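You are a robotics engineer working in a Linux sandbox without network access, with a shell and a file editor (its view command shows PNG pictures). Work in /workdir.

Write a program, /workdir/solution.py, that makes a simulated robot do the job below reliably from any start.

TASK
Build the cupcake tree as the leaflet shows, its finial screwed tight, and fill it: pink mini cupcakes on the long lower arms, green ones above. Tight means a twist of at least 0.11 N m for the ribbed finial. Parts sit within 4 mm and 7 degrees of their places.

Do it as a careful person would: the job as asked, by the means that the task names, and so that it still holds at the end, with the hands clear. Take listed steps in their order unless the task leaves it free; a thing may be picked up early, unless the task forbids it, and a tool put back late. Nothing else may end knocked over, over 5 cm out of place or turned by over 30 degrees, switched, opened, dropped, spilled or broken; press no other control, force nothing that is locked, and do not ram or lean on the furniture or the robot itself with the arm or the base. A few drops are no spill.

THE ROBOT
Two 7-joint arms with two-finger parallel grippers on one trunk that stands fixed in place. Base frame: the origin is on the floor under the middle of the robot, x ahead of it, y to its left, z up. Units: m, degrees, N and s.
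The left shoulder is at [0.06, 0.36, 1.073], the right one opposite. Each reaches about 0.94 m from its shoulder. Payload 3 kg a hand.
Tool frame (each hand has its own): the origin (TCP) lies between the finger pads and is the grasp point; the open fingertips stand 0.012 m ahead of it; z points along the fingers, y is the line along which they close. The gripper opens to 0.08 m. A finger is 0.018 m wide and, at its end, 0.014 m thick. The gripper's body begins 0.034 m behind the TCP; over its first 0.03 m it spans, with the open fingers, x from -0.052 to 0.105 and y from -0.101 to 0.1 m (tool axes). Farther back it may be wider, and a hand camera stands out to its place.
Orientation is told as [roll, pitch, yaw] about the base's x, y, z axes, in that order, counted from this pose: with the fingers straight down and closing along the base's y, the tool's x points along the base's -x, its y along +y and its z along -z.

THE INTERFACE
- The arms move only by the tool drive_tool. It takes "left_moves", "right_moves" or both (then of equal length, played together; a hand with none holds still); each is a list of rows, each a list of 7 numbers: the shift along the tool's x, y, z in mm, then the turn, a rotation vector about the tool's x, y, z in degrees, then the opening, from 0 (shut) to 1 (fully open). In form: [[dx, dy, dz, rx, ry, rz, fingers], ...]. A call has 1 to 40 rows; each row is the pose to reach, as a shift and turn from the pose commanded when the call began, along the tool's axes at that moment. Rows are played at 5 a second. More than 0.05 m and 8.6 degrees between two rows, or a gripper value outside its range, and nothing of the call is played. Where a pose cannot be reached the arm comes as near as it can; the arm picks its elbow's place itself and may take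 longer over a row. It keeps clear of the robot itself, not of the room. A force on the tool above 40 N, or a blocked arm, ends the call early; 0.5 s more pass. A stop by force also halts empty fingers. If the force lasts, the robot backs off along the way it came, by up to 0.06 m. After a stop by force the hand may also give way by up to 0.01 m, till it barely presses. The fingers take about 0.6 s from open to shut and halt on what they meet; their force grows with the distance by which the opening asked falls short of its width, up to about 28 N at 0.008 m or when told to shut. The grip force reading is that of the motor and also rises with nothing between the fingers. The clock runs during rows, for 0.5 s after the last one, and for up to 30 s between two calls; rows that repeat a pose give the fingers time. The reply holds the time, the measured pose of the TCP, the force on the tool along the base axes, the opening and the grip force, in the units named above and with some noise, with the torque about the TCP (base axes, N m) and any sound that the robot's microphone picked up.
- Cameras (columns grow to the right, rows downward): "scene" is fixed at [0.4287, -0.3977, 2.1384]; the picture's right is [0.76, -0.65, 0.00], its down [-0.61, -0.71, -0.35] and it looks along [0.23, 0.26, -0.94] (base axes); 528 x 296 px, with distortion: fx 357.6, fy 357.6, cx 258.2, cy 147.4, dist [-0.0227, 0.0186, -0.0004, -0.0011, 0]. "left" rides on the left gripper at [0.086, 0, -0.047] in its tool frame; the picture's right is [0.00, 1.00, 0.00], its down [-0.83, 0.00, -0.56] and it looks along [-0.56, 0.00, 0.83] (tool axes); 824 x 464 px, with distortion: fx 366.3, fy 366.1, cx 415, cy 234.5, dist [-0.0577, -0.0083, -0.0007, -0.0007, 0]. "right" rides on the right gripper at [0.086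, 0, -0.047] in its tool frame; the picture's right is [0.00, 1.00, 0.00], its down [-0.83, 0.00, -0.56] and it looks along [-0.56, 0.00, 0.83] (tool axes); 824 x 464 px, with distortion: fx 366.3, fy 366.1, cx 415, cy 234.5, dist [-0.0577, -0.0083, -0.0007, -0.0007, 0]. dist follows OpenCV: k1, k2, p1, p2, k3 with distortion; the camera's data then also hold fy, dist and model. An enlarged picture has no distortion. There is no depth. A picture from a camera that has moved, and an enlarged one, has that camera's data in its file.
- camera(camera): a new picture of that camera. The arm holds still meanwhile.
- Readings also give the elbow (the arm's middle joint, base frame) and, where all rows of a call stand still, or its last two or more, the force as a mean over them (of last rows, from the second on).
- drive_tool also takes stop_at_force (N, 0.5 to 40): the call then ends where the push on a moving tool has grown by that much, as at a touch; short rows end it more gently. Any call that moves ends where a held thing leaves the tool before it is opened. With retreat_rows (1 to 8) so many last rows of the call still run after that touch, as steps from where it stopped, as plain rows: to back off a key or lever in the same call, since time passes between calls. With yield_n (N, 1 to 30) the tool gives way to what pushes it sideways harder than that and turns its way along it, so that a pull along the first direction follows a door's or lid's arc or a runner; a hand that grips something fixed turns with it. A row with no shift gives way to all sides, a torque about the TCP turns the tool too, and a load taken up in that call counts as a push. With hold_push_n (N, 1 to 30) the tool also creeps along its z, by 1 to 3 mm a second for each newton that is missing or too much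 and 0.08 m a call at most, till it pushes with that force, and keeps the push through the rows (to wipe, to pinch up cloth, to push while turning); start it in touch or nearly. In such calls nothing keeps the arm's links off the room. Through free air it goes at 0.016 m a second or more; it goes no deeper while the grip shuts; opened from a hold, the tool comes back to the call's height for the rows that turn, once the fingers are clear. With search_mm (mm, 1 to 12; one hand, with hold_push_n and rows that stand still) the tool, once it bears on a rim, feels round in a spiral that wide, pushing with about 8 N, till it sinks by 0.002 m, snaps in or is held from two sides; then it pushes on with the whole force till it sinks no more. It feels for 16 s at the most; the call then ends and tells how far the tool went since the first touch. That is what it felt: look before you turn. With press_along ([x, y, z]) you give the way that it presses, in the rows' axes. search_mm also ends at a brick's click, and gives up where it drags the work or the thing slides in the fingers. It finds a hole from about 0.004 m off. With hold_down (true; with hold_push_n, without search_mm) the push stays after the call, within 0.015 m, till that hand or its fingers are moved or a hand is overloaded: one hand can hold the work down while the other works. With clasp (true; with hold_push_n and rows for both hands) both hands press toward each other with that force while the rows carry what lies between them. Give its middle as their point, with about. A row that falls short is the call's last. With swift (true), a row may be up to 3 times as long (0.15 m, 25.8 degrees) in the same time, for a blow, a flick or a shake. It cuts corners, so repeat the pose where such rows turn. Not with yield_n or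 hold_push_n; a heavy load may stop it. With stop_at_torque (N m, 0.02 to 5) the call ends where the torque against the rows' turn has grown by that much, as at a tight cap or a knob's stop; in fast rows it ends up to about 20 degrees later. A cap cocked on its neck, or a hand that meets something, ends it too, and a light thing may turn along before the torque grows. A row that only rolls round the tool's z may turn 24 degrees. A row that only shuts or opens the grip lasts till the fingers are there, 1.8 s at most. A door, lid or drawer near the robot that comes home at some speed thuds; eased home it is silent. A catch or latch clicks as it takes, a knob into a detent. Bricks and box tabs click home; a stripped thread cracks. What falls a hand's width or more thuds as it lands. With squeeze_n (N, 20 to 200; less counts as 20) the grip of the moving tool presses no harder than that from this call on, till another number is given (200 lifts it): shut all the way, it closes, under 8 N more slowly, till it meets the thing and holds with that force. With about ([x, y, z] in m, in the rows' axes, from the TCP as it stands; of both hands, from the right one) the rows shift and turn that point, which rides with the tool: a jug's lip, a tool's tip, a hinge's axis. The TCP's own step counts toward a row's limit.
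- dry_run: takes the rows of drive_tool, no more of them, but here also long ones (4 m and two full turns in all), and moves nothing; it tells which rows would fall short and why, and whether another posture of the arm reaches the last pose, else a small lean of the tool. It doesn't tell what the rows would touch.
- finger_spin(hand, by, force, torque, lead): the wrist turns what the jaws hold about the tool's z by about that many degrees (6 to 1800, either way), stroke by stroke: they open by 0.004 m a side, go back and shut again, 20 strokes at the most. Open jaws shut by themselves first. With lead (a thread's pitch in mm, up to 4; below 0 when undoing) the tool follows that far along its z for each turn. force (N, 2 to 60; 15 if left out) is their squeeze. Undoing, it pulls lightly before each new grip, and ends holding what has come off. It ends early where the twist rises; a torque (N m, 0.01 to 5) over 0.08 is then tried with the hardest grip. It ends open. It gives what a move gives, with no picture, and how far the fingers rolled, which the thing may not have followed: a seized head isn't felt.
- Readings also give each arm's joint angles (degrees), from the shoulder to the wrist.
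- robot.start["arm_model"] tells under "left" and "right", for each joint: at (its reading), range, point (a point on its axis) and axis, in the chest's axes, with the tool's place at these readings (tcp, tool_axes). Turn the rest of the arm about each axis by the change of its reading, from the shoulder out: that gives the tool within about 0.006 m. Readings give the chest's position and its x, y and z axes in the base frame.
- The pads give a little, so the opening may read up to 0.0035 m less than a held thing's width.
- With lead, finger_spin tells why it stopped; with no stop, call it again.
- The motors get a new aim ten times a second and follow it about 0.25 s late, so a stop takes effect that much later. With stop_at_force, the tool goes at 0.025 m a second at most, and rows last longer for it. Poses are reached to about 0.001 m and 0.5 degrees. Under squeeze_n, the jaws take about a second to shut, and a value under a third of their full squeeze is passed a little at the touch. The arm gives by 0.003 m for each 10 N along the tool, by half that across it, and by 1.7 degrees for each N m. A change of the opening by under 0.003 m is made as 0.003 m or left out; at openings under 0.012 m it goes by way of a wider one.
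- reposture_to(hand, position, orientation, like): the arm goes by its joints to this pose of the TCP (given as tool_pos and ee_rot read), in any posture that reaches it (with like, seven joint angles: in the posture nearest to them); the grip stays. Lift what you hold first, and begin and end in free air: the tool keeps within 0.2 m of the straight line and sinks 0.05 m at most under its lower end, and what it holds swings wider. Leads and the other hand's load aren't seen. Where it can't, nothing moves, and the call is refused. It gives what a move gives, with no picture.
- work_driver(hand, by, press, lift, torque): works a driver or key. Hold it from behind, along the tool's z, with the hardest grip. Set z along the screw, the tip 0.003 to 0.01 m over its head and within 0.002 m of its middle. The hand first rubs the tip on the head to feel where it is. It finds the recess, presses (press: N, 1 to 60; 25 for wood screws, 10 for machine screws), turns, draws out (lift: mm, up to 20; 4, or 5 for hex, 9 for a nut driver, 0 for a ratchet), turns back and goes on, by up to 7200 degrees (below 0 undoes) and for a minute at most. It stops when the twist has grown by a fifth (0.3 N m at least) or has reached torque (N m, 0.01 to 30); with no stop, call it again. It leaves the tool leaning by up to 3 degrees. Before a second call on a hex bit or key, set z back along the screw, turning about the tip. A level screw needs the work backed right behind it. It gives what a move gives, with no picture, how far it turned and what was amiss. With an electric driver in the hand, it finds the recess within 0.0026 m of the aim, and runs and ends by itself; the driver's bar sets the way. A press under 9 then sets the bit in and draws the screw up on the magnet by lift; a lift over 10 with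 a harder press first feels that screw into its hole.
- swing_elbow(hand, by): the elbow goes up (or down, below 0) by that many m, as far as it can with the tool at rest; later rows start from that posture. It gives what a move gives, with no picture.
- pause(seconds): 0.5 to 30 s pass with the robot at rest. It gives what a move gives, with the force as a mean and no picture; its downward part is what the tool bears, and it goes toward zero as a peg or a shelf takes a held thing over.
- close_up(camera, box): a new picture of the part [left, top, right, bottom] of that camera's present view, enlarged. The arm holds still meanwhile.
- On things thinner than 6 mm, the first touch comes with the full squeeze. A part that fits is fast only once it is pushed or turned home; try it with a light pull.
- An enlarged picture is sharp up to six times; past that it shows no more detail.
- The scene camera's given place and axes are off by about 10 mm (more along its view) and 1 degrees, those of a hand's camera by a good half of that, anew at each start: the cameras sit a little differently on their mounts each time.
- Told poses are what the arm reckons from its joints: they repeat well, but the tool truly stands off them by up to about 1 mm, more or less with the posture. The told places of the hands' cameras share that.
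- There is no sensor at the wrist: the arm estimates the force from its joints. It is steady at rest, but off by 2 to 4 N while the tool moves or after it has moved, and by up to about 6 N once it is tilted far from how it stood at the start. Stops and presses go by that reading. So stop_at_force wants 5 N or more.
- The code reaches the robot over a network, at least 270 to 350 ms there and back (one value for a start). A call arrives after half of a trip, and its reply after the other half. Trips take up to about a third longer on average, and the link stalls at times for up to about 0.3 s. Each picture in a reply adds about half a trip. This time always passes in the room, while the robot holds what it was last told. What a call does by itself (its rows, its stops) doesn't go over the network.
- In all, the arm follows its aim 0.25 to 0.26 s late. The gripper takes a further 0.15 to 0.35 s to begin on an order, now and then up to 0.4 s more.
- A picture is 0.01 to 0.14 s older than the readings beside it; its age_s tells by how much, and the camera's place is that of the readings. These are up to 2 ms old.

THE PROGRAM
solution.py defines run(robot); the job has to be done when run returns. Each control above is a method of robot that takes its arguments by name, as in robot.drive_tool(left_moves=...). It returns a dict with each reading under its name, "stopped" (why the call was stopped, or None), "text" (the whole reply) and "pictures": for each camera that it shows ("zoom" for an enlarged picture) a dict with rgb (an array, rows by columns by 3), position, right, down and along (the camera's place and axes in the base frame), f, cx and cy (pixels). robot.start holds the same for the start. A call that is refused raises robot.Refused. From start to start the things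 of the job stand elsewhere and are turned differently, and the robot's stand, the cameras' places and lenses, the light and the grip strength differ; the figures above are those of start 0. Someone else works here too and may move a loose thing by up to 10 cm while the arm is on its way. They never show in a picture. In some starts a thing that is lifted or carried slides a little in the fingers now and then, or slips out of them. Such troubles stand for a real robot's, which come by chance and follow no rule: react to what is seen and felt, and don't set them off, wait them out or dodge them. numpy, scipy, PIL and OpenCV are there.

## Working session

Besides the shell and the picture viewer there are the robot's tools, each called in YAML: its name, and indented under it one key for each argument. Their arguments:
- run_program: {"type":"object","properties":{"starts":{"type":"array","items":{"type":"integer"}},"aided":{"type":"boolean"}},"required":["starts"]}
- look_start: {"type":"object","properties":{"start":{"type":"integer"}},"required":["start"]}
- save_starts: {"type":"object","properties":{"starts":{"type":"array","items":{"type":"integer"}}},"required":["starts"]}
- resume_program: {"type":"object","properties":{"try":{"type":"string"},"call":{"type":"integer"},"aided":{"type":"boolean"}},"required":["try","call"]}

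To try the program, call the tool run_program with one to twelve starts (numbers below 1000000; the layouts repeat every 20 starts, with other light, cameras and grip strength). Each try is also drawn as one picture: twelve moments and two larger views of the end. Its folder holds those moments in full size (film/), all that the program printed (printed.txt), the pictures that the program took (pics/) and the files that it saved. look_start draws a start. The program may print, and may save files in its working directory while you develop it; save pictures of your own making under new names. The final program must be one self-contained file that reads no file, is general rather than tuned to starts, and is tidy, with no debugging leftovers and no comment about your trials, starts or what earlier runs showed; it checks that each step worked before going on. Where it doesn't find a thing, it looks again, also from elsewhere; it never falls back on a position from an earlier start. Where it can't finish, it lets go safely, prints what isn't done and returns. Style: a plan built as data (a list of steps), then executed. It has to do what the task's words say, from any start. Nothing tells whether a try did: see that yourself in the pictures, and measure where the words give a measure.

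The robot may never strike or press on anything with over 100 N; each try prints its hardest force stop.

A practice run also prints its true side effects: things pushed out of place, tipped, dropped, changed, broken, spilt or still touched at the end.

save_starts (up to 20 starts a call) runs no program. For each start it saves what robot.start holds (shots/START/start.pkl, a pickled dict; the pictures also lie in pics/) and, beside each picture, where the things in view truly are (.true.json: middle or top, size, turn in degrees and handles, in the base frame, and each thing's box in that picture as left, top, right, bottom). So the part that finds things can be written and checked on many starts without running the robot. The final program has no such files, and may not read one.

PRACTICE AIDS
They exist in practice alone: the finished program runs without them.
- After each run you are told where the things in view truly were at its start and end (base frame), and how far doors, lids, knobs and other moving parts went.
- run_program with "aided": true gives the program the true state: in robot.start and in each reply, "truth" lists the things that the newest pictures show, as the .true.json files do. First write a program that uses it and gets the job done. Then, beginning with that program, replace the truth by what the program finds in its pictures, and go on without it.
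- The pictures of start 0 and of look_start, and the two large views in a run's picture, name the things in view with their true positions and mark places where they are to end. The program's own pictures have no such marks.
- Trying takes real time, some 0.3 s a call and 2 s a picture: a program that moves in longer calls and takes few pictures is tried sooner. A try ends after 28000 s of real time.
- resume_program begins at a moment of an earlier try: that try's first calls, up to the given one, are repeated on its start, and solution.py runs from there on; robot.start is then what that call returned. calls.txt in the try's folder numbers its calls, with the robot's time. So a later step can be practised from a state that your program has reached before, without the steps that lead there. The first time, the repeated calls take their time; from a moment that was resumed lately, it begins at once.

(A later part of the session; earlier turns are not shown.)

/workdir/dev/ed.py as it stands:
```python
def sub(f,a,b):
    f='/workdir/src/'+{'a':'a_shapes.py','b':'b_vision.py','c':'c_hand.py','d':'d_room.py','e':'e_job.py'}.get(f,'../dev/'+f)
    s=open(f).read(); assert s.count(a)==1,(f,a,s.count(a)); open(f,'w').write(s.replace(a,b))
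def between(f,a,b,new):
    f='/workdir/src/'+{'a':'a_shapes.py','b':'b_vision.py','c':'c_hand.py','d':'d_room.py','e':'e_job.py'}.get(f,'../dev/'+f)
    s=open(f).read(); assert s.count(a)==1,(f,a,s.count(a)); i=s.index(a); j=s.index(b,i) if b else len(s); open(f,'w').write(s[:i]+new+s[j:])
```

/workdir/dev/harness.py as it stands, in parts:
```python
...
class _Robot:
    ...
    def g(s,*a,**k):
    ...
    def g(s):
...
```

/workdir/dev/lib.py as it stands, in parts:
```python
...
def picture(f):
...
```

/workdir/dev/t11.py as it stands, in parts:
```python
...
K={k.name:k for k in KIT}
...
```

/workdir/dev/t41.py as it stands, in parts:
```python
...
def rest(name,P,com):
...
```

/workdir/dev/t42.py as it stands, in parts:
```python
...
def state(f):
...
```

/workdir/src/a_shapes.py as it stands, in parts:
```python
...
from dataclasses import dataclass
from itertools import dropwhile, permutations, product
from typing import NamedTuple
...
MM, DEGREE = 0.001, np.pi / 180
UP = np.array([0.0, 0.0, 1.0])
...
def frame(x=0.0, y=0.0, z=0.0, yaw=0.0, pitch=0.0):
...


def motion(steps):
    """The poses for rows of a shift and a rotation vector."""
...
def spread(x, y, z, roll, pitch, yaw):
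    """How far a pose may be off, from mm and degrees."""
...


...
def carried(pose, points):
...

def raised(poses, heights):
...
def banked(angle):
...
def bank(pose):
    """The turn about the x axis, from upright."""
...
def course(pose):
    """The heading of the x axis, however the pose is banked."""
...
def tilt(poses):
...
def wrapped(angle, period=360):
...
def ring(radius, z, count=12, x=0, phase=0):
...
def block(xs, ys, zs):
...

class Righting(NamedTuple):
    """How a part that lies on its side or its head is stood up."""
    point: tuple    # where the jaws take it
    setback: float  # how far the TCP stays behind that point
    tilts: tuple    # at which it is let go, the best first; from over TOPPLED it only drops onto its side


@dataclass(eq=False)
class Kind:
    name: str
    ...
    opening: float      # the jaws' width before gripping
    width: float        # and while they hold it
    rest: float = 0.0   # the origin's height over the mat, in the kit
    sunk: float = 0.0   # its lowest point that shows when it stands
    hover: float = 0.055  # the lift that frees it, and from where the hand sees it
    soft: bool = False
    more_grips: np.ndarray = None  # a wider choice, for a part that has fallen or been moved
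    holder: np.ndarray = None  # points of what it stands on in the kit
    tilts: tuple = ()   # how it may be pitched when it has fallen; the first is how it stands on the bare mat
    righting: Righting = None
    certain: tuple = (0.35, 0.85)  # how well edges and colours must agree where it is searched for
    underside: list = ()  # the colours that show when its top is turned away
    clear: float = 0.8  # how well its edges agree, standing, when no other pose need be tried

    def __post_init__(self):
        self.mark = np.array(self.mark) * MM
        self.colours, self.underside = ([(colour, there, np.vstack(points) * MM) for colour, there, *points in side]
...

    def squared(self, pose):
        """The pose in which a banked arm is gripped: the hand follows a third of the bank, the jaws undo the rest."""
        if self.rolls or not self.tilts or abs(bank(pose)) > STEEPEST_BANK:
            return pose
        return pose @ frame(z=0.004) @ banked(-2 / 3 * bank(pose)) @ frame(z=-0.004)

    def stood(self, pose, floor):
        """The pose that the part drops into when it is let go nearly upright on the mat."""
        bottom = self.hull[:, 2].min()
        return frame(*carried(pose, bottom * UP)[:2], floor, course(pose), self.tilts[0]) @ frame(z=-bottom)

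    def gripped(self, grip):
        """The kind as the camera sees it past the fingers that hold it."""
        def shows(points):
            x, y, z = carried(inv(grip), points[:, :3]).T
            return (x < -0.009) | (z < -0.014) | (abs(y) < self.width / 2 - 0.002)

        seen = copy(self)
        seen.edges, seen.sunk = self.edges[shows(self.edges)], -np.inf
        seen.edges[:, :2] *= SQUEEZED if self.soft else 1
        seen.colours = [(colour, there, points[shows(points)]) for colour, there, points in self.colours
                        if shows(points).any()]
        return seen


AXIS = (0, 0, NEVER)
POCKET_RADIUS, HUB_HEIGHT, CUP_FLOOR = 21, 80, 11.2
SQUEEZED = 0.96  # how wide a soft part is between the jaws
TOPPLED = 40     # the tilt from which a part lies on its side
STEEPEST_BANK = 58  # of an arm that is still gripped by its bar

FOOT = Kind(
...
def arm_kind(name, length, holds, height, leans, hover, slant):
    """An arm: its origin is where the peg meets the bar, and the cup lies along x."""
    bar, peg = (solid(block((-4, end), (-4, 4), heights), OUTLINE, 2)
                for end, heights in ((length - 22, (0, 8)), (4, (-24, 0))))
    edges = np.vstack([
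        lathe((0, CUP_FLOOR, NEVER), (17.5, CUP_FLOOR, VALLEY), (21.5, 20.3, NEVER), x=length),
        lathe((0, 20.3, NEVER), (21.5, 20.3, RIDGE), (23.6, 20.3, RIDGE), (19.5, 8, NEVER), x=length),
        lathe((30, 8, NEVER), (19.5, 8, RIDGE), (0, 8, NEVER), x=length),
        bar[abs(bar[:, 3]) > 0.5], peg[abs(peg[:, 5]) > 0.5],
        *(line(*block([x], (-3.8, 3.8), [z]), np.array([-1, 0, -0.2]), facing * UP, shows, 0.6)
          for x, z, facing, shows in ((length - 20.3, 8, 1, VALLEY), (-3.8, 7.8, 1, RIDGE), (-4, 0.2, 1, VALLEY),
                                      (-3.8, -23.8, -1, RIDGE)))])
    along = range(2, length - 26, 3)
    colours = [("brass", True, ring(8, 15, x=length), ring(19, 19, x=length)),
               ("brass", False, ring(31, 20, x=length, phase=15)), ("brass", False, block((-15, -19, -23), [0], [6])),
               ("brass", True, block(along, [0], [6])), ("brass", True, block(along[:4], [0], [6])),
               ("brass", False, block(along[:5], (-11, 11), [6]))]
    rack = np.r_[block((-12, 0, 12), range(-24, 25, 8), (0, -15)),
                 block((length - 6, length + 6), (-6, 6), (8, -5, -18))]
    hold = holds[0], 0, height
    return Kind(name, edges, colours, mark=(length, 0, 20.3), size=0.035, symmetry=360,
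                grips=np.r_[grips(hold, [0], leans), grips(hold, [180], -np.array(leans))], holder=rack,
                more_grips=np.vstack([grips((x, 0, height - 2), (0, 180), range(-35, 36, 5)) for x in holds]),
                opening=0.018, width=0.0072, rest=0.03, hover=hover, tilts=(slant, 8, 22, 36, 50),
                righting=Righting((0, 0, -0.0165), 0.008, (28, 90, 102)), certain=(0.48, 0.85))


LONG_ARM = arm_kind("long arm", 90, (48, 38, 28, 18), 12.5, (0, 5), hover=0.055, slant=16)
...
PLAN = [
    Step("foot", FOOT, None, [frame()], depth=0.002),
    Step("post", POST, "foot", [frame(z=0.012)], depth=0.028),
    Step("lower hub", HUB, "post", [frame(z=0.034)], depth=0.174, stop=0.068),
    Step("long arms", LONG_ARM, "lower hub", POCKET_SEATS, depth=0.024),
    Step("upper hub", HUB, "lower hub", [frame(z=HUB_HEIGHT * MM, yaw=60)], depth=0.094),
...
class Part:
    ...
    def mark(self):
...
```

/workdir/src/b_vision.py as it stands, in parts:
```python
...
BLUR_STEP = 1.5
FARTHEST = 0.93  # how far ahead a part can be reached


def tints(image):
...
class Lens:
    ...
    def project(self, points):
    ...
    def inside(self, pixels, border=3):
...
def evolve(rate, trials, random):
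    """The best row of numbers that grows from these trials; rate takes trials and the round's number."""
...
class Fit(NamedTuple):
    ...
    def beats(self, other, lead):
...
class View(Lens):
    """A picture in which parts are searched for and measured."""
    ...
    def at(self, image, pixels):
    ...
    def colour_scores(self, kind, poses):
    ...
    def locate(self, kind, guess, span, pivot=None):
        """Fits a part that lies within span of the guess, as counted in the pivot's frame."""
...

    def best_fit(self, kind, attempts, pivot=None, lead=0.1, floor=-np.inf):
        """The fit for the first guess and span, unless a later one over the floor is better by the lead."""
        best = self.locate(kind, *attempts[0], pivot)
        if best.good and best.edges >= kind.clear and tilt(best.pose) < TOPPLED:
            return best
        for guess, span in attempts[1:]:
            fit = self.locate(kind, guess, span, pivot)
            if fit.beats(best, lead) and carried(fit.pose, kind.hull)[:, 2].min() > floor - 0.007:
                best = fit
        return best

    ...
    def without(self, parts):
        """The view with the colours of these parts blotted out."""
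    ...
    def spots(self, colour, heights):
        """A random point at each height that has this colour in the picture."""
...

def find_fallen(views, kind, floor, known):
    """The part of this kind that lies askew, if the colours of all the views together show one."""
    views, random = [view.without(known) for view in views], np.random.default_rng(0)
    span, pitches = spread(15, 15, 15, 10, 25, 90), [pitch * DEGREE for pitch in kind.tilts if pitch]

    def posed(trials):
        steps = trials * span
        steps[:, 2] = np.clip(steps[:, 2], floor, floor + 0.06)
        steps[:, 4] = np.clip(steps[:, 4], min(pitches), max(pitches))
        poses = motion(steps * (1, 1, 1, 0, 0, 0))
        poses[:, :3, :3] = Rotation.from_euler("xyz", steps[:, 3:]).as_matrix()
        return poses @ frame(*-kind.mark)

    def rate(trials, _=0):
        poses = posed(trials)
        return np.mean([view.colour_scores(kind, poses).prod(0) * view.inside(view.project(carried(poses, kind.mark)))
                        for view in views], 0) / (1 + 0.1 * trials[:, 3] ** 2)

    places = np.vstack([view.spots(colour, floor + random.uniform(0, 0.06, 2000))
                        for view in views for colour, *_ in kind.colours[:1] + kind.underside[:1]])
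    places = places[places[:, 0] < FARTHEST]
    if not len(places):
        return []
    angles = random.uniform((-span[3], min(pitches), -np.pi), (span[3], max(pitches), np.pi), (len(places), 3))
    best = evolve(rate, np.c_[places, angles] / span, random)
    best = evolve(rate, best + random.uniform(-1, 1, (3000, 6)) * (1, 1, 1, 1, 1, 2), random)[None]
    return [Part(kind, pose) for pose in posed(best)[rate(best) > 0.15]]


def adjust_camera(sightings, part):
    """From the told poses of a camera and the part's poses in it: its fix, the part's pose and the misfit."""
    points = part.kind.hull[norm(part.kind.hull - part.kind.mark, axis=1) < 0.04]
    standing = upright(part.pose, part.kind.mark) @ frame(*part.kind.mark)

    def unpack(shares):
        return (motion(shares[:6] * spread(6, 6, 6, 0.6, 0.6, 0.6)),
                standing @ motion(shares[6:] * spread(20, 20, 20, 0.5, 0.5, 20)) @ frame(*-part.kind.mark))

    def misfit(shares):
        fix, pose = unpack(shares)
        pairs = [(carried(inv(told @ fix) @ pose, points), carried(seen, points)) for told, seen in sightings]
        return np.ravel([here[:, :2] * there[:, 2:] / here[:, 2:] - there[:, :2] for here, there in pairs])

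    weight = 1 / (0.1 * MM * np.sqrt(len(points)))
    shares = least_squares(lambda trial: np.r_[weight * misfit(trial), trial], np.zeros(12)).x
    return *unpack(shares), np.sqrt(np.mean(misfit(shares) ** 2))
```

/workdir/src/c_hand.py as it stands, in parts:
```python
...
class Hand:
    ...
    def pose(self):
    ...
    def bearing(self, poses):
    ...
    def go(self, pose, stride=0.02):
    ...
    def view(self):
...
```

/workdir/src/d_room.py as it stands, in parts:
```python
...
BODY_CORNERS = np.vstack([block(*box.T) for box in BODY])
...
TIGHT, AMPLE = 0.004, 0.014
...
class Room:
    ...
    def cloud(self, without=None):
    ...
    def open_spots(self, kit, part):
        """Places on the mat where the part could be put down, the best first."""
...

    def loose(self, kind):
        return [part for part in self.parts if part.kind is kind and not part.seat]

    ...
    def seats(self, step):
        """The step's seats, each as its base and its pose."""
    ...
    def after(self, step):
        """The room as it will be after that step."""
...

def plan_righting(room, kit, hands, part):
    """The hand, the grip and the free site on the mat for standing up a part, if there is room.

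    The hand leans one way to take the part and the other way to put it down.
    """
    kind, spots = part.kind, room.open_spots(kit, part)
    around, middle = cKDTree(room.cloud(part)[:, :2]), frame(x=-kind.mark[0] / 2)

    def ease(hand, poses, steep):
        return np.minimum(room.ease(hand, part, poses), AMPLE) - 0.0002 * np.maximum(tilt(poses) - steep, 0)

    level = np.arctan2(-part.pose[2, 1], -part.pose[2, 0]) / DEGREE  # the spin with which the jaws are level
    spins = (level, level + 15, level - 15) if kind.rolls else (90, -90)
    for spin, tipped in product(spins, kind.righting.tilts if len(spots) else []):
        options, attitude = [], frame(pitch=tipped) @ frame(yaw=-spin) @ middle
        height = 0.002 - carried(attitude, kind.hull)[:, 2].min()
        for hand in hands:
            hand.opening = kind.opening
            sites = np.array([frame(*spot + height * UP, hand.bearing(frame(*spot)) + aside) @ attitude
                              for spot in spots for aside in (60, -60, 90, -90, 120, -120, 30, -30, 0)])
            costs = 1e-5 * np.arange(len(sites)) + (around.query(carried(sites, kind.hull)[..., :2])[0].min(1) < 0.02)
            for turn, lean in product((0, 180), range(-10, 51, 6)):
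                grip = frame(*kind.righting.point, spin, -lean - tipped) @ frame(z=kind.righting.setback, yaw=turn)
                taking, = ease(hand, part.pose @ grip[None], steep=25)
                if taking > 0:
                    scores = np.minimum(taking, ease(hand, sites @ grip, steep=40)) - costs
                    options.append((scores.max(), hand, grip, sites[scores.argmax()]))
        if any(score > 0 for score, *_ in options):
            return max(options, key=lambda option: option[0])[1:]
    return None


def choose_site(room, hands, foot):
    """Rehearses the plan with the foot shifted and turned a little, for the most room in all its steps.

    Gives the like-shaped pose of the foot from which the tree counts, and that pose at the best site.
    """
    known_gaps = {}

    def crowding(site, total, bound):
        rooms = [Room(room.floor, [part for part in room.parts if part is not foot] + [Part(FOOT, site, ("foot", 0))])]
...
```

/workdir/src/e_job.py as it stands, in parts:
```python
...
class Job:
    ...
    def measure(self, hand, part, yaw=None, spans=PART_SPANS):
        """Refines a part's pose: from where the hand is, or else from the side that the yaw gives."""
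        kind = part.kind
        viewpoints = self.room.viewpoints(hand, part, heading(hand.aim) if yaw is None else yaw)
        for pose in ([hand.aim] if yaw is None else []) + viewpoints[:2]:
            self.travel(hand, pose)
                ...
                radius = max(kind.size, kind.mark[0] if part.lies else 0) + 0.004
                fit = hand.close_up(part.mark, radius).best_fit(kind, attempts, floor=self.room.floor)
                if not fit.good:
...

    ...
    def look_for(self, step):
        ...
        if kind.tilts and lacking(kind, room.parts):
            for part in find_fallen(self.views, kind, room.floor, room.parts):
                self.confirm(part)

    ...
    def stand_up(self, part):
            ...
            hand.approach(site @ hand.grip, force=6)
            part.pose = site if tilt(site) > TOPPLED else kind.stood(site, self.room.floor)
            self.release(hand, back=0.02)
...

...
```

```bash
cd /workdir/dev; cat > t60.py <<'E'
from t42 import *
import re,os
def groups(run):
    fs=sorted(glob.glob('../runs/%s/pics/*.png'%run)); out=[]; cur=[]
    for f in fs+['x_zoom.png']:
        if 'zoom' in f or 'scene' in f:
            if len(cur)>=8: out.append(cur[-8:])
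            cur=[]
        else: cur.append(f)
    return out
def cases():
    for run in ('060_start44','048_start40','051_start40','054_start40','057_start3','057_start8','058_start3','058_start8'):
        log=open('../runs/%s/log.txt'%run).read()
        print(run,[os.path.basename(g[0]) for g in groups(run)],re.findall(r'#(\d+).*\n  find_fallen',log),sorted(int(f.split('state')[1][:-3]) for f in glob.glob('../runs/%s/state*.pk'%run)))
        for l in log.split('\n'):
            if 'truth new' in l or 'Note' in l: print('   ',l[:150])
if __name__=='__main__': cases()
E
python3 t60.py
```

```text
060_start44 ['177_left.png'] ['168'] [37, 52, 72, 90, 109, 130, 172]
      #53 truth new: [('cupcake tree foot', [0.752, -0.061, 0.77], -37.0, 0)]
      #149 truth new: [('long cup arm', [0.679, 0.133, 0.781], 20.0, 88)]
048_start40 ['220_right.png', '256_right.png', '293_left.png', '329_left.png'] ['214', '247', '281', '315'] [39, 54, 76, 93, 110, 133, 155, 173]
051_start40 ['221_right.png'] ['212'] [214, 240, 261, 282]
      #185 truth new: [('cupcake tree foot', [0.751, -0.062, 0.77], -41.0, 0), ('pink mini cupcake', [0.655, -0.272, 0.774], -90.0, 0), ('pink mini cupcak
      #227 truth new: [('short cup arm', [0.685, 0.018, 0.836], -20.0, 17)]
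      #229 truth new: [('short cup arm', [0.697, 0.015, 0.796], -20.0, 17)]
      #268 truth new: [('ribbed finial', [0.8, -0.31, 0.768], -90.0, 0), ('cupcake tree board', [0.755, -0.05, 0.76], -90.0, 0)]
054_start40 ['227_right.png', '305_left.png'] ['218', '286'] [173, 220, 244, 288, 307, 314, 321, 328, 335, 342]
      #175 truth new: [('cupcake tree foot', [0.751, -0.062, 0.77], -41.0, 0), ('pink mini cupcake', [0.655, -0.272, 0.774], -90.0, 0), ('pink mini cupcak
      #188 truth new: [('short cup arm', [0.628, 0.06, 0.771], 179.0, 50)]
    Note tumbled #188 arm [605.  75. 872.] -150 66 [([0.628, 0.06, 0.771], 179.0, 50)]
      #235 truth new: [('short cup arm', [0.629, 0.058, 0.851], -179.0, 49)]
      #260 truth new: [('short cup arm', [0.684, 0.244, 0.77], -45.0, 48)]
    Note tumbled #260 arm [665. 285. 879.] 177 61 [([0.684, 0.244, 0.77], -45.0, 48)]
057_start3 ['164_left.png'] ['162'] [39, 55, 77, 94, 115, 164, 181, 199, 218]
      #56 truth new: [('cupcake tree foot', [0.751, -0.061, 0.77], -36.0, 0)]
      #137 truth new: [('long cup arm', [0.761, 0.118, 0.758], -8.0, 24)]
    Note tumbled #137 [770. 134. 880.] 78 [('long ', [0.761, 0.118, 0.758], -8.0, 24)]
057_start8 ['161_left.png'] ['159'] [39, 56, 75, 94, 115, 163, 171, 178, 185]
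      #57 truth new: [('cupcake tree foot', [0.752, -0.05, 0.77], -36.0, 0)]
      #134 truth new: [('long cup arm', [0.644, 0.295, 0.779], 147.0, 43)]
    Note tumbled #134 [782. 184. 880.] 76 [('long ', [0.644, 0.295, 0.779], 147.0, 43)]
058_start3 ['179_left.png', '266_left.png'] ['175', '249'] [39, 55, 73, 92, 110, 130, 177, 193, 209, 251, 271, 291, 310, 327, 348]
      #56 truth new: [('cupcake tree foot', [0.752, -0.049, 0.77], -37.0, 0)]
    Note slip #104 2 []
      #150 truth new: [('long cup arm', [0.706, 0.235, 0.771], 19.0, 33)]
    Note tumbled #150 [791. 170. 878.] -76 [('long ', [0.706, 0.235, 0.771], 19.0, 33)]
      #188 truth new: [('long cup arm', [0.829, 0.229, 0.802], 90.0, 13)]
      #195 truth new: [('long cup arm', [0.829, 0.217, 0.758], 90.0, 15)]
      #203 truth new: [('long cup arm', [0.829, 0.217, 0.813], 90.0, 15)]
      #229 truth new: [('long cup arm', [0.829, 0.252, 0.758], 11.0, 24)]
    Note tumbled #229 [839. 286. 879.] 76 [('long ', [0.829, 0.252, 0.758], 11.0, 24)]
      #265 truth new: [('long cup arm', [0.829, 0.327, 0.798], 89.0, 17)]
      #274 truth new: [('long cup arm', [0.829, 0.317, 0.758], 90.0, 15)]
      #284 truth new: [('long cup arm', [0.829, 0.317, 0.812], 90.0, 16)]
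058_start8 ['295_left.png'] ['281'] [39, 55, 73, 92, 109, 129, 150, 173, 193, 215, 236, 283, 303, 322, 338, 354, 370]
      #56 truth new: [('cupcake tree foot', [0.751, -0.062, 0.77], -36.0, 0)]
    Note slip #144 5 []
      #165 truth new: [('long cup arm', [0.71, 0.213, 0.836], 0.0, 4)]
      #207 truth new: [('short cup arm', [0.691, 0.051, 0.786], 0.0, 7)]
    Note slip #207 2 [('short', [0.691, 0.051, 0.786], 0.0, 7)]
      #229 truth new: [('short cup arm', [0.691, 0.051, 0.866], 0.0, 7)]
      #257 truth new: [('short cup arm', [0.727, 0.259, 0.762], -176.0, 52)]
    Note tumbled #257 [800. 194. 880.] -77 [('short', [0.727, 0.259, 0.762], -176.0, 52)]
    Note slip #313 2 [('short', [0.729, 0.26, 0.762], -173.0, 53)]
```

```bash
cd /workdir/dev; cat > t61.py <<'E'
from t60 import *
def load_case(run,first,st,kindname,truth,strun=None):
    j=state('../runs/%s/state%d.pk'%(strun or run,st)); kind=K[kindname]
    g=next(g for g in groups(run) if os.path.basename(g[0]).startswith(first))
    H={h.side:h for h in j.hands}
    views=[View(picture(f),H[s].fix,H[s].white) for f in g for s in ['left' if 'left' in f else 'right']]
    return j,kind,views
def centre(kind,pose): return carried(pose,np.array((.055 if kind is LONG_ARM else .035,0,-.0017)))
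def drop_nearest(j,kind,xy): 
    p=min(j.room.loose(kind),key=lambda p:norm(centre(kind,p.pose)[:2]-xy[:2])); j.room.parts.remove(p); return p
def allcases():
    C=[]
    for run,first,st,kn,truth in [('060_start44','177',172,'long arm',(.679,.133,.781,20,88)),('051_start40','221',214,'short arm',(.685,.018,.78,-20,37)),
        ('054_start40','227',220,'short arm',(.628,.06,.771,179,50)),('054_start40','305',288,'short arm',(.684,.244,.77,-45,48)),('057_start3','164',164,'long arm',(.761,.118,.758,-8,24)),
        ('057_start8','161',163,'long arm',(.644,.295,.779,147,43)),('058_start3','179',177,'long arm',(.706,.235,.771,19,33)),('058_start3','266',251,'long arm',(.829,.252,.758,11,24)),('058_start8','295',283,'short arm',(.727,.259,.762,-176,52))]:
        j,kind,views=load_case(run,first,st,kn,truth); drop_nearest(j,kind,np.array(truth)); C.append((run+'/'+first,j,kind,views,truth))
    # start 40 of run 048: upside down
    j,kind,views=load_case('048_start40','220',173,'short arm',None); C.append(('048/220',j,kind,views,None))
    log=open('../runs/048_start40/log.txt').read()
    # start 44 of run 059
    j,kind,views=load_case('059_start44','245',130,'short arm',None,'060_start44'); 
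    for step in PLAN[3:5]:
        keep=j.room.holders; j.room.parts=[p for p in j.room.parts if not(p.seat and p.seat[0]==step.name)]+[Part(LONG_ARM,frame()) for _ in range(2*(step.kind is LONG_ARM))]; j.room=j.room.after(step); j.room.holders=keep
    s=PLAN[5]; seats=j.room.seats(s); n=min(range(3),key=lambda n:abs(wrapped(course(seats[n][1])-20)))
    p=drop_nearest(j,kind,np.array((.69,.052))); j.room.parts.append(Part(kind,seats[n][1],(s.name,n))); drop_nearest(j,kind,np.array((.69,.268)))
    C.append(('059/245',j,kind,views,(.679,.265,.775,-12,75)))
    return C
if __name__=='__main__':
    C=allcases()
    for n,j,kind,views,truth in C: print(n,len(j.room.parts),[(p.kind.name[:2],p.seat is not None) for p in j.room.parts if 'arm' in p.kind.name])
E
python3 t61.py; grep -n "== \|Setback\|pick" ../runs/048_start40/log.txt | tail -12 | cut -c1-150
```

```text
060_start44/177 16 [('lo', True), ('lo', True), ('sh', False), ('sh', False), ('sh', False)]
051_start40/221 16 [('lo', True), ('lo', True), ('lo', True), ('sh', False), ('sh', False)]
054_start40/227 16 [('lo', True), ('lo', True), ('lo', True), ('sh', False), ('sh', False)]
054_start40/305 16 [('lo', True), ('lo', True), ('lo', True), ('sh', True), ('sh', False)]
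057_start3/164 16 [('lo', True), ('lo', False), ('sh', False), ('sh', False), ('sh', False)]
057_start8/161 16 [('lo', True), ('lo', False), ('sh', False), ('sh', False), ('sh', False)]
058_start3/179 16 [('lo', True), ('lo', False), ('sh', False), ('sh', False), ('sh', False)]
058_start3/266 16 [('lo', True), ('lo', True), ('sh', False), ('sh', False), ('sh', False)]
058_start8/295 16 [('lo', True), ('lo', True), ('lo', True), ('sh', True), ('sh', False)]
048/220 17 [('lo', True), ('lo', True), ('lo', True), ('sh', False), ('sh', False), ('sh', False)]
059/245 16 [('sh', False), ('lo', True), ('lo', True), ('lo', True), ('sh', True)]
76:  pick left long arm [654.93 320.53 779.85] yaw -180 lean -5
85:== long arms call 133 t 275
87:  pick left long arm [653.79 212.77 780.16] yaw -180 lean -5
96:== upper hub call 155 t 312
98:  pick right hub [ 740.48 -190.92  749.92] yaw 80 lean 0
107:== short arms call 173 t 347
109:  pick right short arm [655.57  51.44 780.56] yaw -1 lean -10
114:Setback: the right hand did not get where it should: stopped in row 7 (right hand): the held thing left the tool; the commanded pose is now the me
126:Setback: a short arm is not to be found
137:Setback: a short arm is not to be found
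148:Setback: a short arm is not to be found
161:Setback: a short arm is not to be found
```

```bash
cd /workdir/dev; sed -i "s|j,kind,views=load_case('048_start40','220',173,'short arm',None); C|j,kind,views=load_case('048_start40','220',173,'short arm',None); drop_nearest(j,kind,np.array((.69,.052))); C|" t61.py
cat > t62.py <<'E'
from t61 import *
def body(kind):
    L=kind.mark[0]/MM
    return [p*MM for p in (np.r_[ring(21,18,12,x=L),ring(16,10,6,x=L)],block(np.linspace(0,L-26,8),[0],[4]),block([0],[0],range(-21,0,4)))]
def ff(views,kind,floor,known,seed=0):
    views, random = [view.without(known) for view in views], np.random.default_rng(seed)
    span=spread(15,15,15,45,20,45)
    D=[cv2.distanceTransform((~v.masks['brass']).astype(np.uint8),cv2.DIST_L2,3) for v in views]
    B=body(kind); pts=np.vstack(B); w=np.concatenate([np.full(len(b),k/len(b)) for b,k in zip(B,(.5,.3,.2))])
    def posed(trials):
        steps = trials * span
        steps[:, 2] = np.clip(steps[:, 2], floor, floor + 0.06)
        poses = motion(steps * (1, 1, 1, 0, 0, 0))
        poses[:, :3, :3] = Rotation.from_euler("xyz", steps[:, 3:]).as_matrix()
        return poses @ frame(*-kind.mark)
    def rate(trials,level=8):
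        P=carried(posed(trials),pts); s=0; n=0
        for v,d in zip(views,D):
            px=v.project(P); ins=v.inside(px)
            s=s+np.exp(-v.at(d,px)/(1+8*.6**level))*ins; n=n+ins
        return (s/np.maximum(n,2))@w*(P[...,2].min(1)>floor-.005)
    places=np.vstack([v.spots('brass',floor+random.uniform(0,.06,1000)) for v in views]); places=places[places[:,0]<FARTHEST]
    angles=random.uniform((-np.pi,-.5,-np.pi),(np.pi,.9,np.pi),(len(places),3))
    best=evolve(rate,np.c_[places,angles]/span,random); r0=rate(best[None])[0]
    out=[]
    for k in range(8):
        out.append(evolve(rate,best+random.uniform(-1,1,(600,6))*(.7,.7,.7,.6,1,.4)+(0,0,0,k,0,0),random))
    out=np.array(out); r=rate(out)
    return posed(out)[r.argmax()],r0,r
if __name__=='__main__':
  for n,j,kind,views,truth in allcases():
    for seed in range(2):
        t=time.time(); pose,r0,r=ff(views,kind,j.room.floor,j.room.parts,seed)
        print(n,truth,'->',centre(kind,pose).round(3),'course %.0f bank %.0f tilt %.0f'%(course(pose),bank(pose),tilt(pose)),'%.2f'%r0,r,'%.1fs'%(time.time()-t))
E
python3 t62.py
```

```text
060_start44/177 (0.679, 0.133, 0.781, 20, 88) -> [0.68 0.13 0.78] course 20 bank 90 tilt 90 0.87 [0.89 0.9  0.88 0.77 0.72 0.81 0.81 0.89] 1.2s
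060_start44/177 (0.679, 0.133, 0.781, 20, 88) -> [0.68 0.13 0.78] course 22 bank 92 tilt 92 0.88 [0.89 0.89 0.87 0.79 0.67 0.68 0.85 0.89] 1.0s
051_start40/221 (0.685, 0.018, 0.78, -20, 37) -> [0.68 0.01 0.76] course -19 bank -33 tilt 37 0.57 [0.63 0.63 0.6  0.54 0.55 0.55 0.63 0.63] 1.0s
051_start40/221 (0.685, 0.018, 0.78, -20, 37) -> [0.68 0.01 0.77] course -149 bank 43 tilt 43 0.51 [0.55 0.54 0.49 0.51 0.51 0.51 0.52 0.54] 1.0s
054_start40/227 (0.628, 0.06, 0.771, 179, 50) -> [0.63 0.06 0.77] course -179 bank -15 tilt 47 0.75 [1.   0.99 0.81 0.8  0.72 0.72 0.99 1.  ] 1.0s
054_start40/227 (0.628, 0.06, 0.771, 179, 50) -> [0.63 0.06 0.77] course 179 bank -15 tilt 49 0.88 [1.   0.97 0.83 0.81 0.8  0.76 1.   1.  ] 1.0s
054_start40/305 (0.684, 0.244, 0.77, -45, 48) -> [0.69 0.24 0.77] course -34 bank 14 tilt 57 0.84 [0.91 0.91 0.83 0.82 0.82 0.8  0.91 0.92] 0.9s
054_start40/305 (0.684, 0.244, 0.77, -45, 48) -> [0.69 0.24 0.77] course -30 bank 20 tilt 58 0.89 [0.92 0.92 0.87 0.81 0.81 0.81 0.91 0.91] 0.9s
057_start3/164 (0.761, 0.118, 0.758, -8, 24) -> [0.76 0.12 0.76] course -7 bank 17 tilt 23 0.84 [0.86 0.86 0.82 0.71 0.71 0.72 0.81 0.85] 0.9s
057_start3/164 (0.761, 0.118, 0.758, -8, 24) -> [0.76 0.12 0.76] course -8 bank 16 tilt 22 0.81 [0.86 0.86 0.81 0.72 0.71 0.71 0.83 0.85] 0.9s
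057_start8/161 (0.644, 0.295, 0.779, 147, 43) -> [0.6  0.31 0.81] course 128 bank 158 tilt 112 0.78 [0.85 0.86 0.85 0.82 0.82 0.83 0.83 0.83] 0.9s
057_start8/161 (0.644, 0.295, 0.779, 147, 43) -> [0.6  0.31 0.81] course 132 bank 153 tilt 111 0.81 [0.86 0.86 0.85 0.8  0.82 0.81 0.83 0.85] 0.9s
058_start3/179 (0.706, 0.235, 0.771, 19, 33) -> [0.71 0.23 0.77] course 20 bank 10 tilt 32 0.85 [0.85 0.85 0.75 0.75 0.75 0.74 0.83 0.85] 0.9s
058_start3/179 (0.706, 0.235, 0.771, 19, 33) -> [0.71 0.23 0.77] course 20 bank 12 tilt 33 0.83 [0.85 0.85 0.75 0.75 0.75 0.74 0.84 0.85] 1.0s
058_start3/266 (0.829, 0.252, 0.758, 11, 24) -> [0.83 0.25 0.76] course 13 bank 26 tilt 30 0.68 [0.92 0.92 0.8  0.74 0.74 0.76 0.91 0.92] 0.9s
058_start3/266 (0.829, 0.252, 0.758, 11, 24) -> [0.83 0.25 0.76] course 11 bank 22 tilt 26 0.90 [0.92 0.92 0.86 0.74 0.74 0.74 0.86 0.92] 0.9s
058_start8/295 (0.727, 0.259, 0.762, -176, 52) -> [0.7  0.26 0.79] course 51 bank 119 tilt 98 0.86 [0.87 0.87 0.86 0.85 0.88 0.85 0.85 0.87] 0.9s
058_start8/295 (0.727, 0.259, 0.762, -176, 52) -> [0.7  0.26 0.78] course 46 bank 110 tilt 96 0.86 [0.87 0.87 0.86 0.85 0.89 0.88 0.85 0.87] 0.9s
048/220 None -> [ 0.66 -0.01  0.77] course 18 bank -171 tilt 171 0.80 [0.87 0.87 0.85 0.68 0.7  0.7  0.76 0.86] 1.0s
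048/220 None -> [ 0.66 -0.01  0.77] course 19 bank -172 tilt 172 0.85 [0.87 0.86 0.65 0.68 0.69 0.68 0.85 0.87] 1.0s
059/245 (0.679, 0.265, 0.775, -12, 75) -> [0.68 0.26 0.78] course -13 bank 60 tilt 67 0.96 [0.97 0.97 0.87 0.85 0.86 0.84 0.97 0.97] 1.0s
059/245 (0.679, 0.265, 0.775, -12, 75) -> [0.68 0.26 0.78] course -12 bank 60 tilt 68 0.94 [0.97 0.97 0.88 0.83 0.85 0.86 0.97 0.97] 1.1s
```

```bash
cd /workdir/dev; python3 - <<'E'
s=open('t62.py').read()
s=s.replace("""    for k in range(8):
        out.append(evolve(rate,best+random.uniform(-1,1,(600,6))*(.7,.7,.7,.6,1,.4)+(0,0,0,k,0,0),random))
""","""    for k in range(8):
        tr=best+random.uniform(-1,1,(1500,6))*(1.5,1.5,2,4,2,.5)+(0,0,0,0,0,k); tr[:,4]-=best[4]-.5
        out.append(evolve(rate,tr,random))
    best=out[rate(np.array(out)).argmax()]
    out.append(evolve(rate,best+random.uniform(-1,1,(1500,6))*(.3,.3,.3,4,.5,.2),random))
""").replace("steps[:, 2] = np.clip(steps[:, 2], floor, floor + 0.06)","steps[:, 2] = np.clip(steps[:, 2], floor, floor + 0.06); steps[:,4]=np.clip(steps[:,4],-.6,.95)")
open('t62.py','w').write(s)
E
python3 t62.py
```

```text
060_start44/177 (0.679, 0.133, 0.781, 20, 88) -> [0.68 0.13 0.78] course 20 bank 91 tilt 91 0.87 [0.89 0.87 0.54 0.54 0.44 0.5  0.67 0.77 0.89] 1.2s
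060_start44/177 (0.679, 0.133, 0.781, 20, 88) -> [0.68 0.13 0.78] course 21 bank 91 tilt 91 0.88 [0.88 0.82 0.54 0.49 0.43 0.5  0.58 0.8  0.89] 1.3s
051_start40/221 (0.685, 0.018, 0.78, -20, 37) -> [0.68 0.01 0.76] course -22 bank -35 tilt 40 0.58 [0.62 0.54 0.54 0.35 0.46 0.49 0.48 0.61 0.63] 1.3s
051_start40/221 (0.685, 0.018, 0.78, -20, 37) -> [0.68 0.01 0.77] course -150 bank 43 tilt 44 0.52 [0.53 0.54 0.48 0.4  0.42 0.47 0.52 0.52 0.56] 1.2s
054_start40/227 (0.628, 0.06, 0.771, 179, 50) -> [0.63 0.06 0.77] course 177 bank -19 tilt 49 0.76 [0.75 0.72 0.94 0.98 0.87 0.76 0.77 0.76 1.  ] 1.2s
054_start40/227 (0.628, 0.06, 0.771, 179, 50) -> [0.63 0.06 0.77] course 176 bank -20 tilt 50 0.88 [0.98 0.98 0.9  0.72 0.71 0.73 0.7  0.76 1.  ] 1.3s
054_start40/305 (0.684, 0.244, 0.77, -45, 48) -> [0.69 0.24 0.77] course -41 bank 1 tilt 54 0.89 [0.9  0.89 0.77 0.75 0.77 0.76 0.77 0.9  0.92] 1.2s
054_start40/305 (0.684, 0.244, 0.77, -45, 48) -> [0.69 0.24 0.77] course -41 bank 2 tilt 54 0.84 [0.87 0.78 0.79 0.77 0.79 0.76 0.75 0.91 0.91] 1.2s
057_start3/164 (0.761, 0.118, 0.758, -8, 24) -> [0.76 0.12 0.76] course -8 bank 16 tilt 23 0.85 [0.83 0.64 0.62 0.61 0.45 0.58 0.6  0.79 0.86] 1.2s
057_start3/164 (0.761, 0.118, 0.758, -8, 24) -> [0.76 0.12 0.76] course -8 bank 18 tilt 24 0.85 [0.83 0.65 0.63 0.59 0.45 0.47 0.6  0.63 0.86] 1.2s
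057_start8/161 (0.644, 0.295, 0.779, 147, 43) -> [0.61 0.31 0.8 ] course 134 bank 165 tilt 124 0.75 [0.77 0.78 0.78 0.71 0.71 0.73 0.73 0.79 0.81] 1.1s
057_start8/161 (0.644, 0.295, 0.779, 147, 43) -> [0.61 0.31 0.8 ] course 134 bank 166 tilt 124 0.77 [0.79 0.78 0.77 0.74 0.72 0.72 0.76 0.77 0.8 ] 1.2s
058_start3/179 (0.706, 0.235, 0.771, 19, 33) -> [0.71 0.23 0.77] course 20 bank 12 tilt 33 0.85 [0.85 0.73 0.56 0.57 0.44 0.53 0.58 0.8  0.85] 1.2s
058_start3/179 (0.706, 0.235, 0.771, 19, 33) -> [0.71 0.23 0.77] course 19 bank 9 tilt 32 0.83 [0.83 0.69 0.56 0.54 0.46 0.53 0.6  0.71 0.85] 1.2s
058_start3/266 (0.829, 0.252, 0.758, 11, 24) -> [0.83 0.25 0.76] course 12 bank 21 tilt 25 0.90 [0.89 0.65 0.61 0.59 0.51 0.54 0.6  0.76 0.92] 1.2s
058_start3/266 (0.829, 0.252, 0.758, 11, 24) -> [0.83 0.25 0.76] course 11 bank 22 tilt 25 0.91 [0.9  0.64 0.6  0.58 0.51 0.52 0.62 0.71 0.92] 1.2s
058_start8/295 (0.727, 0.259, 0.762, -176, 52) -> [0.73 0.26 0.76] course -177 bank -58 tilt 58 0.82 [0.84 0.85 0.81 0.95 0.96 0.86 0.87 0.86 0.98] 1.2s
058_start8/295 (0.727, 0.259, 0.762, -176, 52) -> [0.72 0.26 0.77] course -178 bank -57 tilt 57 0.86 [0.86 0.86 0.84 0.82 0.83 0.98 0.79 0.87 0.99] 1.2s
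048/220 None -> [ 0.66 -0.01  0.77] course 18 bank -171 tilt 170 0.76 [0.86 0.83 0.69 0.56 0.66 0.66 0.62 0.81 0.87] 1.3s
048/220 None -> [ 0.66 -0.01  0.77] course 19 bank -171 tilt 171 0.69 [0.86 0.86 0.59 0.58 0.64 0.6  0.61 0.85 0.87] 1.4s
059/245 (0.679, 0.265, 0.775, -12, 75) -> [0.68 0.26 0.77] course -12 bank 56 tilt 64 0.96 [0.97 0.91 0.8  0.79 0.8  0.82 0.82 0.87 0.97] 1.4s
059/245 (0.679, 0.265, 0.775, -12, 75) -> [0.68 0.27 0.78] course -8 bank 72 tilt 74 0.95 [0.96 0.81 0.8  0.81 0.8  0.76 0.84 0.84 0.97] 1.4s
```

```bash
cd /workdir/dev; PYTHONPATH=. python3 - <<'E'
from ed import *
between('b','def find_fallen(','def adjust_camera(','''def tumbled(kind, steps, floor, pitches):
    """The poses for rows of a place of the part's mark and its roll, pitch and yaw."""
    steps[:, 2] = np.clip(steps[:, 2], floor, floor + FALLEN_HEIGHT)
    steps[:, 4] = np.clip(steps[:, 4], *pitches)
    poses = motion(steps * (1, 1, 1, 0, 0, 0))
    poses[:, :3, :3] = Rotation.from_euler("xyz", steps[:, 3:]).as_matrix()
    return poses @ frame(*-kind.mark)


def first_guesses(views, kind, floor, roll, pitches, random):
    """Rows for tumbled poses, wherever the views show the part's colours."""
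    places = np.vstack([view.spots(colour, floor + random.uniform(0, FALLEN_HEIGHT, 2000))
                        for view in views for colour, *_ in kind.colours[:1] + kind.underside[:1]])
    places = places[places[:, 0] < FARTHEST]
    return np.c_[places, random.uniform((-roll, pitches[0], -np.pi), (roll, pitches[1], np.pi), (len(places), 3))]


def find_fallen(views, kind, floor):
    """The round part that lies askew, if the colours of all the views together show one."""
    span, pitches = spread(15, 15, 15, 10, 25, 90), (kind.tilts[1] * DEGREE, kind.tilts[-1] * DEGREE)
    random = np.random.default_rng(0)

    def rate(trials, _=0):
        poses = tumbled(kind, trials * span, floor, pitches)
        return np.mean([view.colour_scores(kind, poses).prod(0) * view.inside(view.project(carried(poses, kind.mark)))
                        for view in views], 0) / (1 + 0.1 * trials[:, 3] ** 2)

    guesses = first_guesses(views, kind, floor, span[3], pitches, random) / span
    if not len(guesses):
        return []
    best = evolve(rate, guesses, random)
    best = evolve(rate, best + random.uniform(-1, 1, (3000, 6)) * (1, 1, 1, 1, 1, 2), random)[None]
    return [Part(kind, pose) for pose in tumbled(kind, best * span, floor, pitches)[rate(best) > 0.15]]


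def find_fallen_arm(views, kind, floor):
    """The arm that lies any way up, if its skeleton falls on brass in all the views."""
    span, pitches, random = spread(15, 15, 15, 45, 20, 45), (-35 * DEGREE, 55 * DEGREE), np.random.default_rng(0)
    to_brass = [cv2.distanceTransform(np.uint8(~view.masks["brass"]), cv2.DIST_L2, 3) for view in views]

    def rate(trials, level=8):
        points, near, seen = carried(tumbled(kind, trials * span, floor, pitches), kind.skeleton * MM), 0, 0
        for view, distances in zip(views, to_brass):
            pixels = view.project(points)
            near += np.exp(-view.at(distances, pixels) / (1 + 8 * 0.6 ** level)) * view.inside(pixels)
            seen += view.inside(pixels)
        lowest = points[..., 2].min(1) - floor
        return (near / np.maximum(seen, 2)).mean(1) * (lowest > -0.005) - 4 * np.maximum(lowest - 0.006, 0)

    def best_near(middle, reach):
        return evolve(rate, middle + random.uniform(-1, 1, (1500, 6)) * reach, random)

    guesses = first_guesses(views, kind, floor, np.pi, pitches, random) / span
    if not len(guesses):
        return []
    cup = evolve(rate, guesses, random)[:3]
    options = np.array([best_near((*cup, 0, 0.5, yaw), (2, 2, 2.5, 4, 2, 0.5)) for yaw in range(8)])
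    best = best_near(options[rate(options).argmax()], (0.3, 0.3, 0.3, 4, 0.5, 0.2))[None]
    return [Part(kind, pose) for pose in tumbled(kind, best * span, floor, pitches)[rate(best) > 0.45]]


''')
sub('b','''FARTHEST = 0.93  # how far ahead a part can be reached
''','''FARTHEST = 0.93       # how far ahead a part can be reached
FALLEN_HEIGHT = 0.06  # how high over the mat a fallen part is looked for
''')
sub('a','''    tilts: tuple = ()   # how''','''    skeleton: np.ndarray = None  # points inside it
    tilts: tuple = ()   # how''')
sub('a','''    hold = holds[0], 0, height
''','''    skeleton = np.r_[ring(21, 18, x=length), ring(16, 10, 6, x=length),
                     block(np.linspace(0, length - 26, 11), [0], [4]), block([0], [0], range(-21, 0, 3))]
    hold = holds[0], 0, height
''')
sub('a','''opening=0.018, width=0.0072, rest=0.03, hover=hover, tilts=(slant, 8, 22, 36, 50),''','''opening=0.018, width=0.0072, rest=0.03, hover=hover, tilts=(slant, 8, 22, 36, 50), skeleton=skeleton,''')
sub('e','''            for part in find_fallen(self.views, kind, room.floor, room.parts):
''','''            find = find_fallen if kind.rolls else find_fallen_arm
            for part in find([view.without(room.parts) for view in self.views], kind, room.floor):
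''')
E
cat > t63.py <<'E'
from t61 import *
if __name__=='__main__':
  for n,j,kind,views,truth in allcases():
        t=time.time(); r=find_fallen_arm([v.without(j.room.parts) for v in views],kind,j.room.floor)
        for p in r: pose=p.pose; print(n,truth,'->',(centre(kind,pose)*1e3).round(),'course %.0f bank %.0f tilt %.0f'%(course(pose),bank(pose),tilt(pose)),'%.1fs'%(time.time()-t))
        if not r: print(n,'none')
E
python3 t63.py
```

```text
060_start44/177 (0.679, 0.133, 0.781, 20, 88) -> [676. 132. 781.] course 20 bank 90 tilt 90 2.2s
051_start40/221 (0.685, 0.018, 0.78, -20, 37) -> [683.  15. 758.] course -21 bank -31 tilt 37 2.0s
054_start40/227 (0.628, 0.06, 0.771, 179, 50) -> [627.  59. 770.] course 173 bank -24 tilt 51 1.9s
054_start40/305 (0.684, 0.244, 0.77, -45, 48) -> [685. 244. 772.] course -36 bank 10 tilt 56 1.8s
057_start3/164 (0.761, 0.118, 0.758, -8, 24) -> [762. 116. 760.] course -8 bank 15 tilt 22 2.0s
057_start8/161 (0.644, 0.295, 0.779, 147, 43) -> [607. 307. 803.] course 134 bank 166 tilt 124 1.9s
058_start3/179 (0.706, 0.235, 0.771, 19, 33) -> [708. 234. 771.] course 19 bank 7 tilt 32 1.9s
058_start3/266 (0.829, 0.252, 0.758, 11, 24) -> [830. 252. 759.] course 12 bank 22 tilt 27 1.8s
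058_start8/295 (0.727, 0.259, 0.762, -176, 52) -> [726. 259. 766.] course -179 bank -60 tilt 60 1.8s
048/220 None -> [660.  -7. 771.] course 18 bank -169 tilt 169 1.9s
059/245 (0.679, 0.265, 0.775, -12, 75) -> [676. 263. 774.] course -10 bank 58 tilt 65 1.8s
```

```bash
cd /workdir/dev; PYTHONPATH=. python3 - <<'E'
from ed import *
sub('b','''        lowest = points[..., 2].min(1) - floor
        return (near / np.maximum(seen, 2)).mean(1) * (lowest > -0.005) - 4 * np.maximum(lowest - 0.006, 0)
''','''        lowest, highest = np.quantile(points[..., 2] - floor, (0, 1), axis=1)
        aloft = np.maximum(lowest - 0.006, 0) + np.maximum(highest - FALLEN_HEIGHT, 0)
        return (near / np.maximum(seen, 2)).mean(1) * (lowest > -0.005) - 4 * aloft
''')
# righting
between('a','class Righting(NamedTuple):','@dataclass(eq=False)\nclass Kind','''class Righting(NamedTuple):
    """How a part that lies on its side or its head is turned about the line of the jaws."""
    point: tuple    # where the jaws take it
    setback: float  # how far the TCP stays behind that point
    tilts: tuple    # at which it is let go, the best first; from over ROLLED_OVER it only drops onto its side


''')
between('a','    def squared(self, pose):','    def stood(self','''    def squared(self, pose):
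        """The pose in which a banked arm is gripped by two faces of its bar.

        The hand follows a third of their slant, and the jaws undo the rest.
        """
        if self.rolls or not self.tilts or abs(bank(pose)) > UPSIDE_DOWN:
            return pose
        return pose @ frame(z=0.004) @ banked(-2 / 3 * wrapped(bank(pose), 90)) @ frame(z=-0.004)

    def rightings(self, pose):
        """The ways to stand up a part that lies, the best first: how it is let go, from how high, and the grips."""
        if not self.rolls and abs(bank(pose)) < UPSIDE_DOWN:
            side = np.sign(bank(pose))
            holds = [frame(x, 0, 0.004) @ banked(-90 * side) @ grip @ frame(z=0.0085)
                     for x in np.arange(0.015, self.mark[0] - 0.032, 0.01)
                     for grip in grips((0, 0, 0), (0, 180), range(-35, 36, 5))]
            return [(frame(pitch=pitch) @ banked(side * angle), 0.03, holds) for angle in (42, 50) for pitch in (20, 8)]
        point, setback, tilts = self.righting
        level = np.arctan2(-pose[2, 1], -pose[2, 0]) / DEGREE  # the spin with which the jaws are level
        return [(frame(pitch=tipped) @ frame(yaw=-spin), 0.0,
                 [frame(*point, spin, -lean - tipped) @ frame(z=setback, yaw=turn)
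                  for turn, lean in product((0, 180), range(-10, 51, 6))])
                for spin, tipped in product((level, level + 15, level - 15) if self.rolls else (90, -90), tilts)]

''')
sub('a','''SQUEEZED = 0.96  # how wide a soft part is between the jaws
TOPPLED = 40     # the tilt from which a part lies on its side
STEEPEST_BANK = 58  # of an arm that is still gripped by its bar
''','''SQUEEZED = 0.96  # how wide a soft part is between the jaws
TOPPLED, ROLLED_OVER, UPSIDE_DOWN = 40, 60, 135  # tilts
''')
sub('a','righting=Righting((0, 0, -0.0165), 0.008, (28, 90, 102))','righting=Righting((0, 0, -0.0165), 0.008, (76, 90, 102))')
between('d','def plan_righting(','def choose_site(','''def plan_righting(room, kit, hands, part):
    """The hand, the grip and the free site over the mat for standing up a part, if there is room.

    The hand leans one way to take the part and the other way to let it go.
    """
    kind, spots = part.kind, room.open_spots(kit, part)
    around = cKDTree(room.cloud(part)[:, :2])

    def ease(hand, poses, steep):
        return np.minimum(room.ease(hand, part, poses), AMPLE) - 0.0002 * np.maximum(tilt(poses) - steep, 0)

    for attitude, drop, grips in kind.rightings(part.pose) if len(spots) else []:
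        options, attitude = [], attitude @ frame(x=-kind.mark[0] / 2)
        height = 0.002 - carried(attitude, kind.hull)[:, 2].min()
        for hand in hands:
            hand.opening = kind.opening
            sites = np.array([frame(*spot + height * UP, hand.bearing(frame(*spot)) + aside) @ attitude
                              for spot in spots for aside in (60, -60, 90, -90, 120, -120, 30, -30, 0, 150, -150, 180)])
            costs = 1e-5 * np.arange(len(sites)) + (around.query(carried(sites, kind.hull)[..., :2])[0].min(1) < 0.02)
            for grip, taking in zip(grips, ease(hand, part.pose @ np.array(grips), steep=25)):
                if taking > 0:
                    lift = np.clip(room.floor + 0.014 - carried(sites[0] @ grip, BODY_CORNERS)[:, 2].min(), 0, drop)
                    scores = np.minimum(taking, ease(hand, raised(sites, lift) @ grip, steep=40)) - costs - 0.1 * lift
                    options.append((scores.max(), hand, grip, raised(sites[scores.argmax()], lift)))
        if any(score > 0 for score, *_ in options):
            return max(options, key=lambda option: option[0])[1:]
    return None


''')
sub('e','site if tilt(site) > TOPPLED else','site if tilt(site) > ROLLED_OVER else')
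# fits that fall on another part or under the mat
sub('b','''    def best_fit(self, kind, attempts, pivot=None, lead=0.1, floor=-np.inf):
        """The fit for the first guess and span, unless a later one over the floor is better by the lead."""
        best = self.locate(kind, *attempts[0], pivot)
        if best.good and best.edges >= kind.clear and tilt(best.pose) < TOPPLED:
            return best
''','''    def best_fit(self, kind, attempts, pivot=None, lead=0.1, possible=lambda pose: True):
        """The fit for the first guess and span, unless a later, possible one is better by the lead."""
        best = self.locate(kind, *attempts[0], pivot)
        if best.good and best.edges >= kind.clear and tilt(best.pose) < TOPPLED:
            return best
''')
sub('b','''            if fit.beats(best, lead) and carried(fit.pose, kind.hull)[:, 2].min() > floor - 0.007:
''','''            if fit.beats(best, lead) and possible(fit.pose):
''')
sub('d','''    def loose(self, kind):
''','''    def admits(self, part, pose):
        """Whether the part could have this pose: not in the mat, and not where another loose part is."""
        moved = Part(part.kind, pose)
        return moved.points[:, 2].min() > self.floor - 0.007 and all(
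            norm(other.mark - moved.mark) > 0.015 for other in self.parts if other is not part and not other.seat)

    def loose(self, kind):
''')
sub('e','best_fit(kind, attempts, floor=self.room.floor)','best_fit(kind, attempts, possible=partial(self.room.admits, part))')
sub('a','from itertools import','from functools import partial\nfrom itertools import')
E
python3 t63.py | sed -n 6p
cat > t64.py <<'E'
from t61 import *
for n,j,kind,views,truth in allcases():
    r=find_fallen_arm([v.without(j.room.parts) for v in views],kind,j.room.floor); p=r[0]; b=bank(p.pose); p.pose=kind.squared(p.pose); j.room.parts.append(p)
    if not p.lies: continue
    t=time.time(); r=plan_righting(j.room,j.kit,j.hands,p)
    print(n,'bank %.0f'%b,'%.1fs'%(time.time()-t),r and (r[0].side,'grip',(r[1][:3,3]*1e3).round(),'hand tilt',tilt(p.pose@r[1]).round(),'ease',j.room.ease(r[0],p,p.pose@r[1][None])*1e3,'site',(r[2][:3,3]*1e3).round(),'course %.0f bank %.0f tilt %.0f'%(course(r[2]),bank(r[2]),tilt(r[2])),'hand tilt',tilt(r[2]@r[1]).round(),'drop %.0f'%((carried(r[2],kind.hull)[:,2].min()-j.room.floor)*1e3)))
E
python3 t64.py
```

```text
057_start8/161 (0.644, 0.295, 0.779, 147, 43) -> [644. 296. 774.] course 150 bank -13 tilt 42 1.7s
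060_start44/177 bank 91 26.0s ('left', 'grip', array([11.,  7.,  4.]), 'hand tilt', np.float64(18.0), 'ease', array([11.75]), 'site', array([788., 163., 809.]), 'course -15 bank 42 tilt 46', 'hand tilt', np.float64(44.0), 'drop 19')
058_start8/295 bank -61 4.4s ('left', 'grip', array([12., -8.,  4.]), 'hand tilt', np.float64(25.0), 'ease', array([9.7]), 'site', array([852., 159., 808.]), 'course -165 bank -42 tilt 46', 'hand tilt', np.float64(45.0), 'drop 32')
048/220 bank -169 2.3s ('right', 'grip', array([ -0.,  -5., -23.]), 'hand tilt', np.float64(29.0), 'ease', array([6.54]), 'site', array([ 803., -396.,  773.]), 'course -3 bank -90 tilt 90', 'hand tilt', np.float64(50.0), 'drop 2')
059/245 bank 65 3.7s ('left', 'grip', array([11.,  7.,  4.]), 'hand tilt', np.float64(9.0), 'ease', array([13.26]), 'site', array([806., 158., 809.]), 'course -15 bank 42 tilt 46', 'hand tilt', np.float64(44.0), 'drop 32')
```

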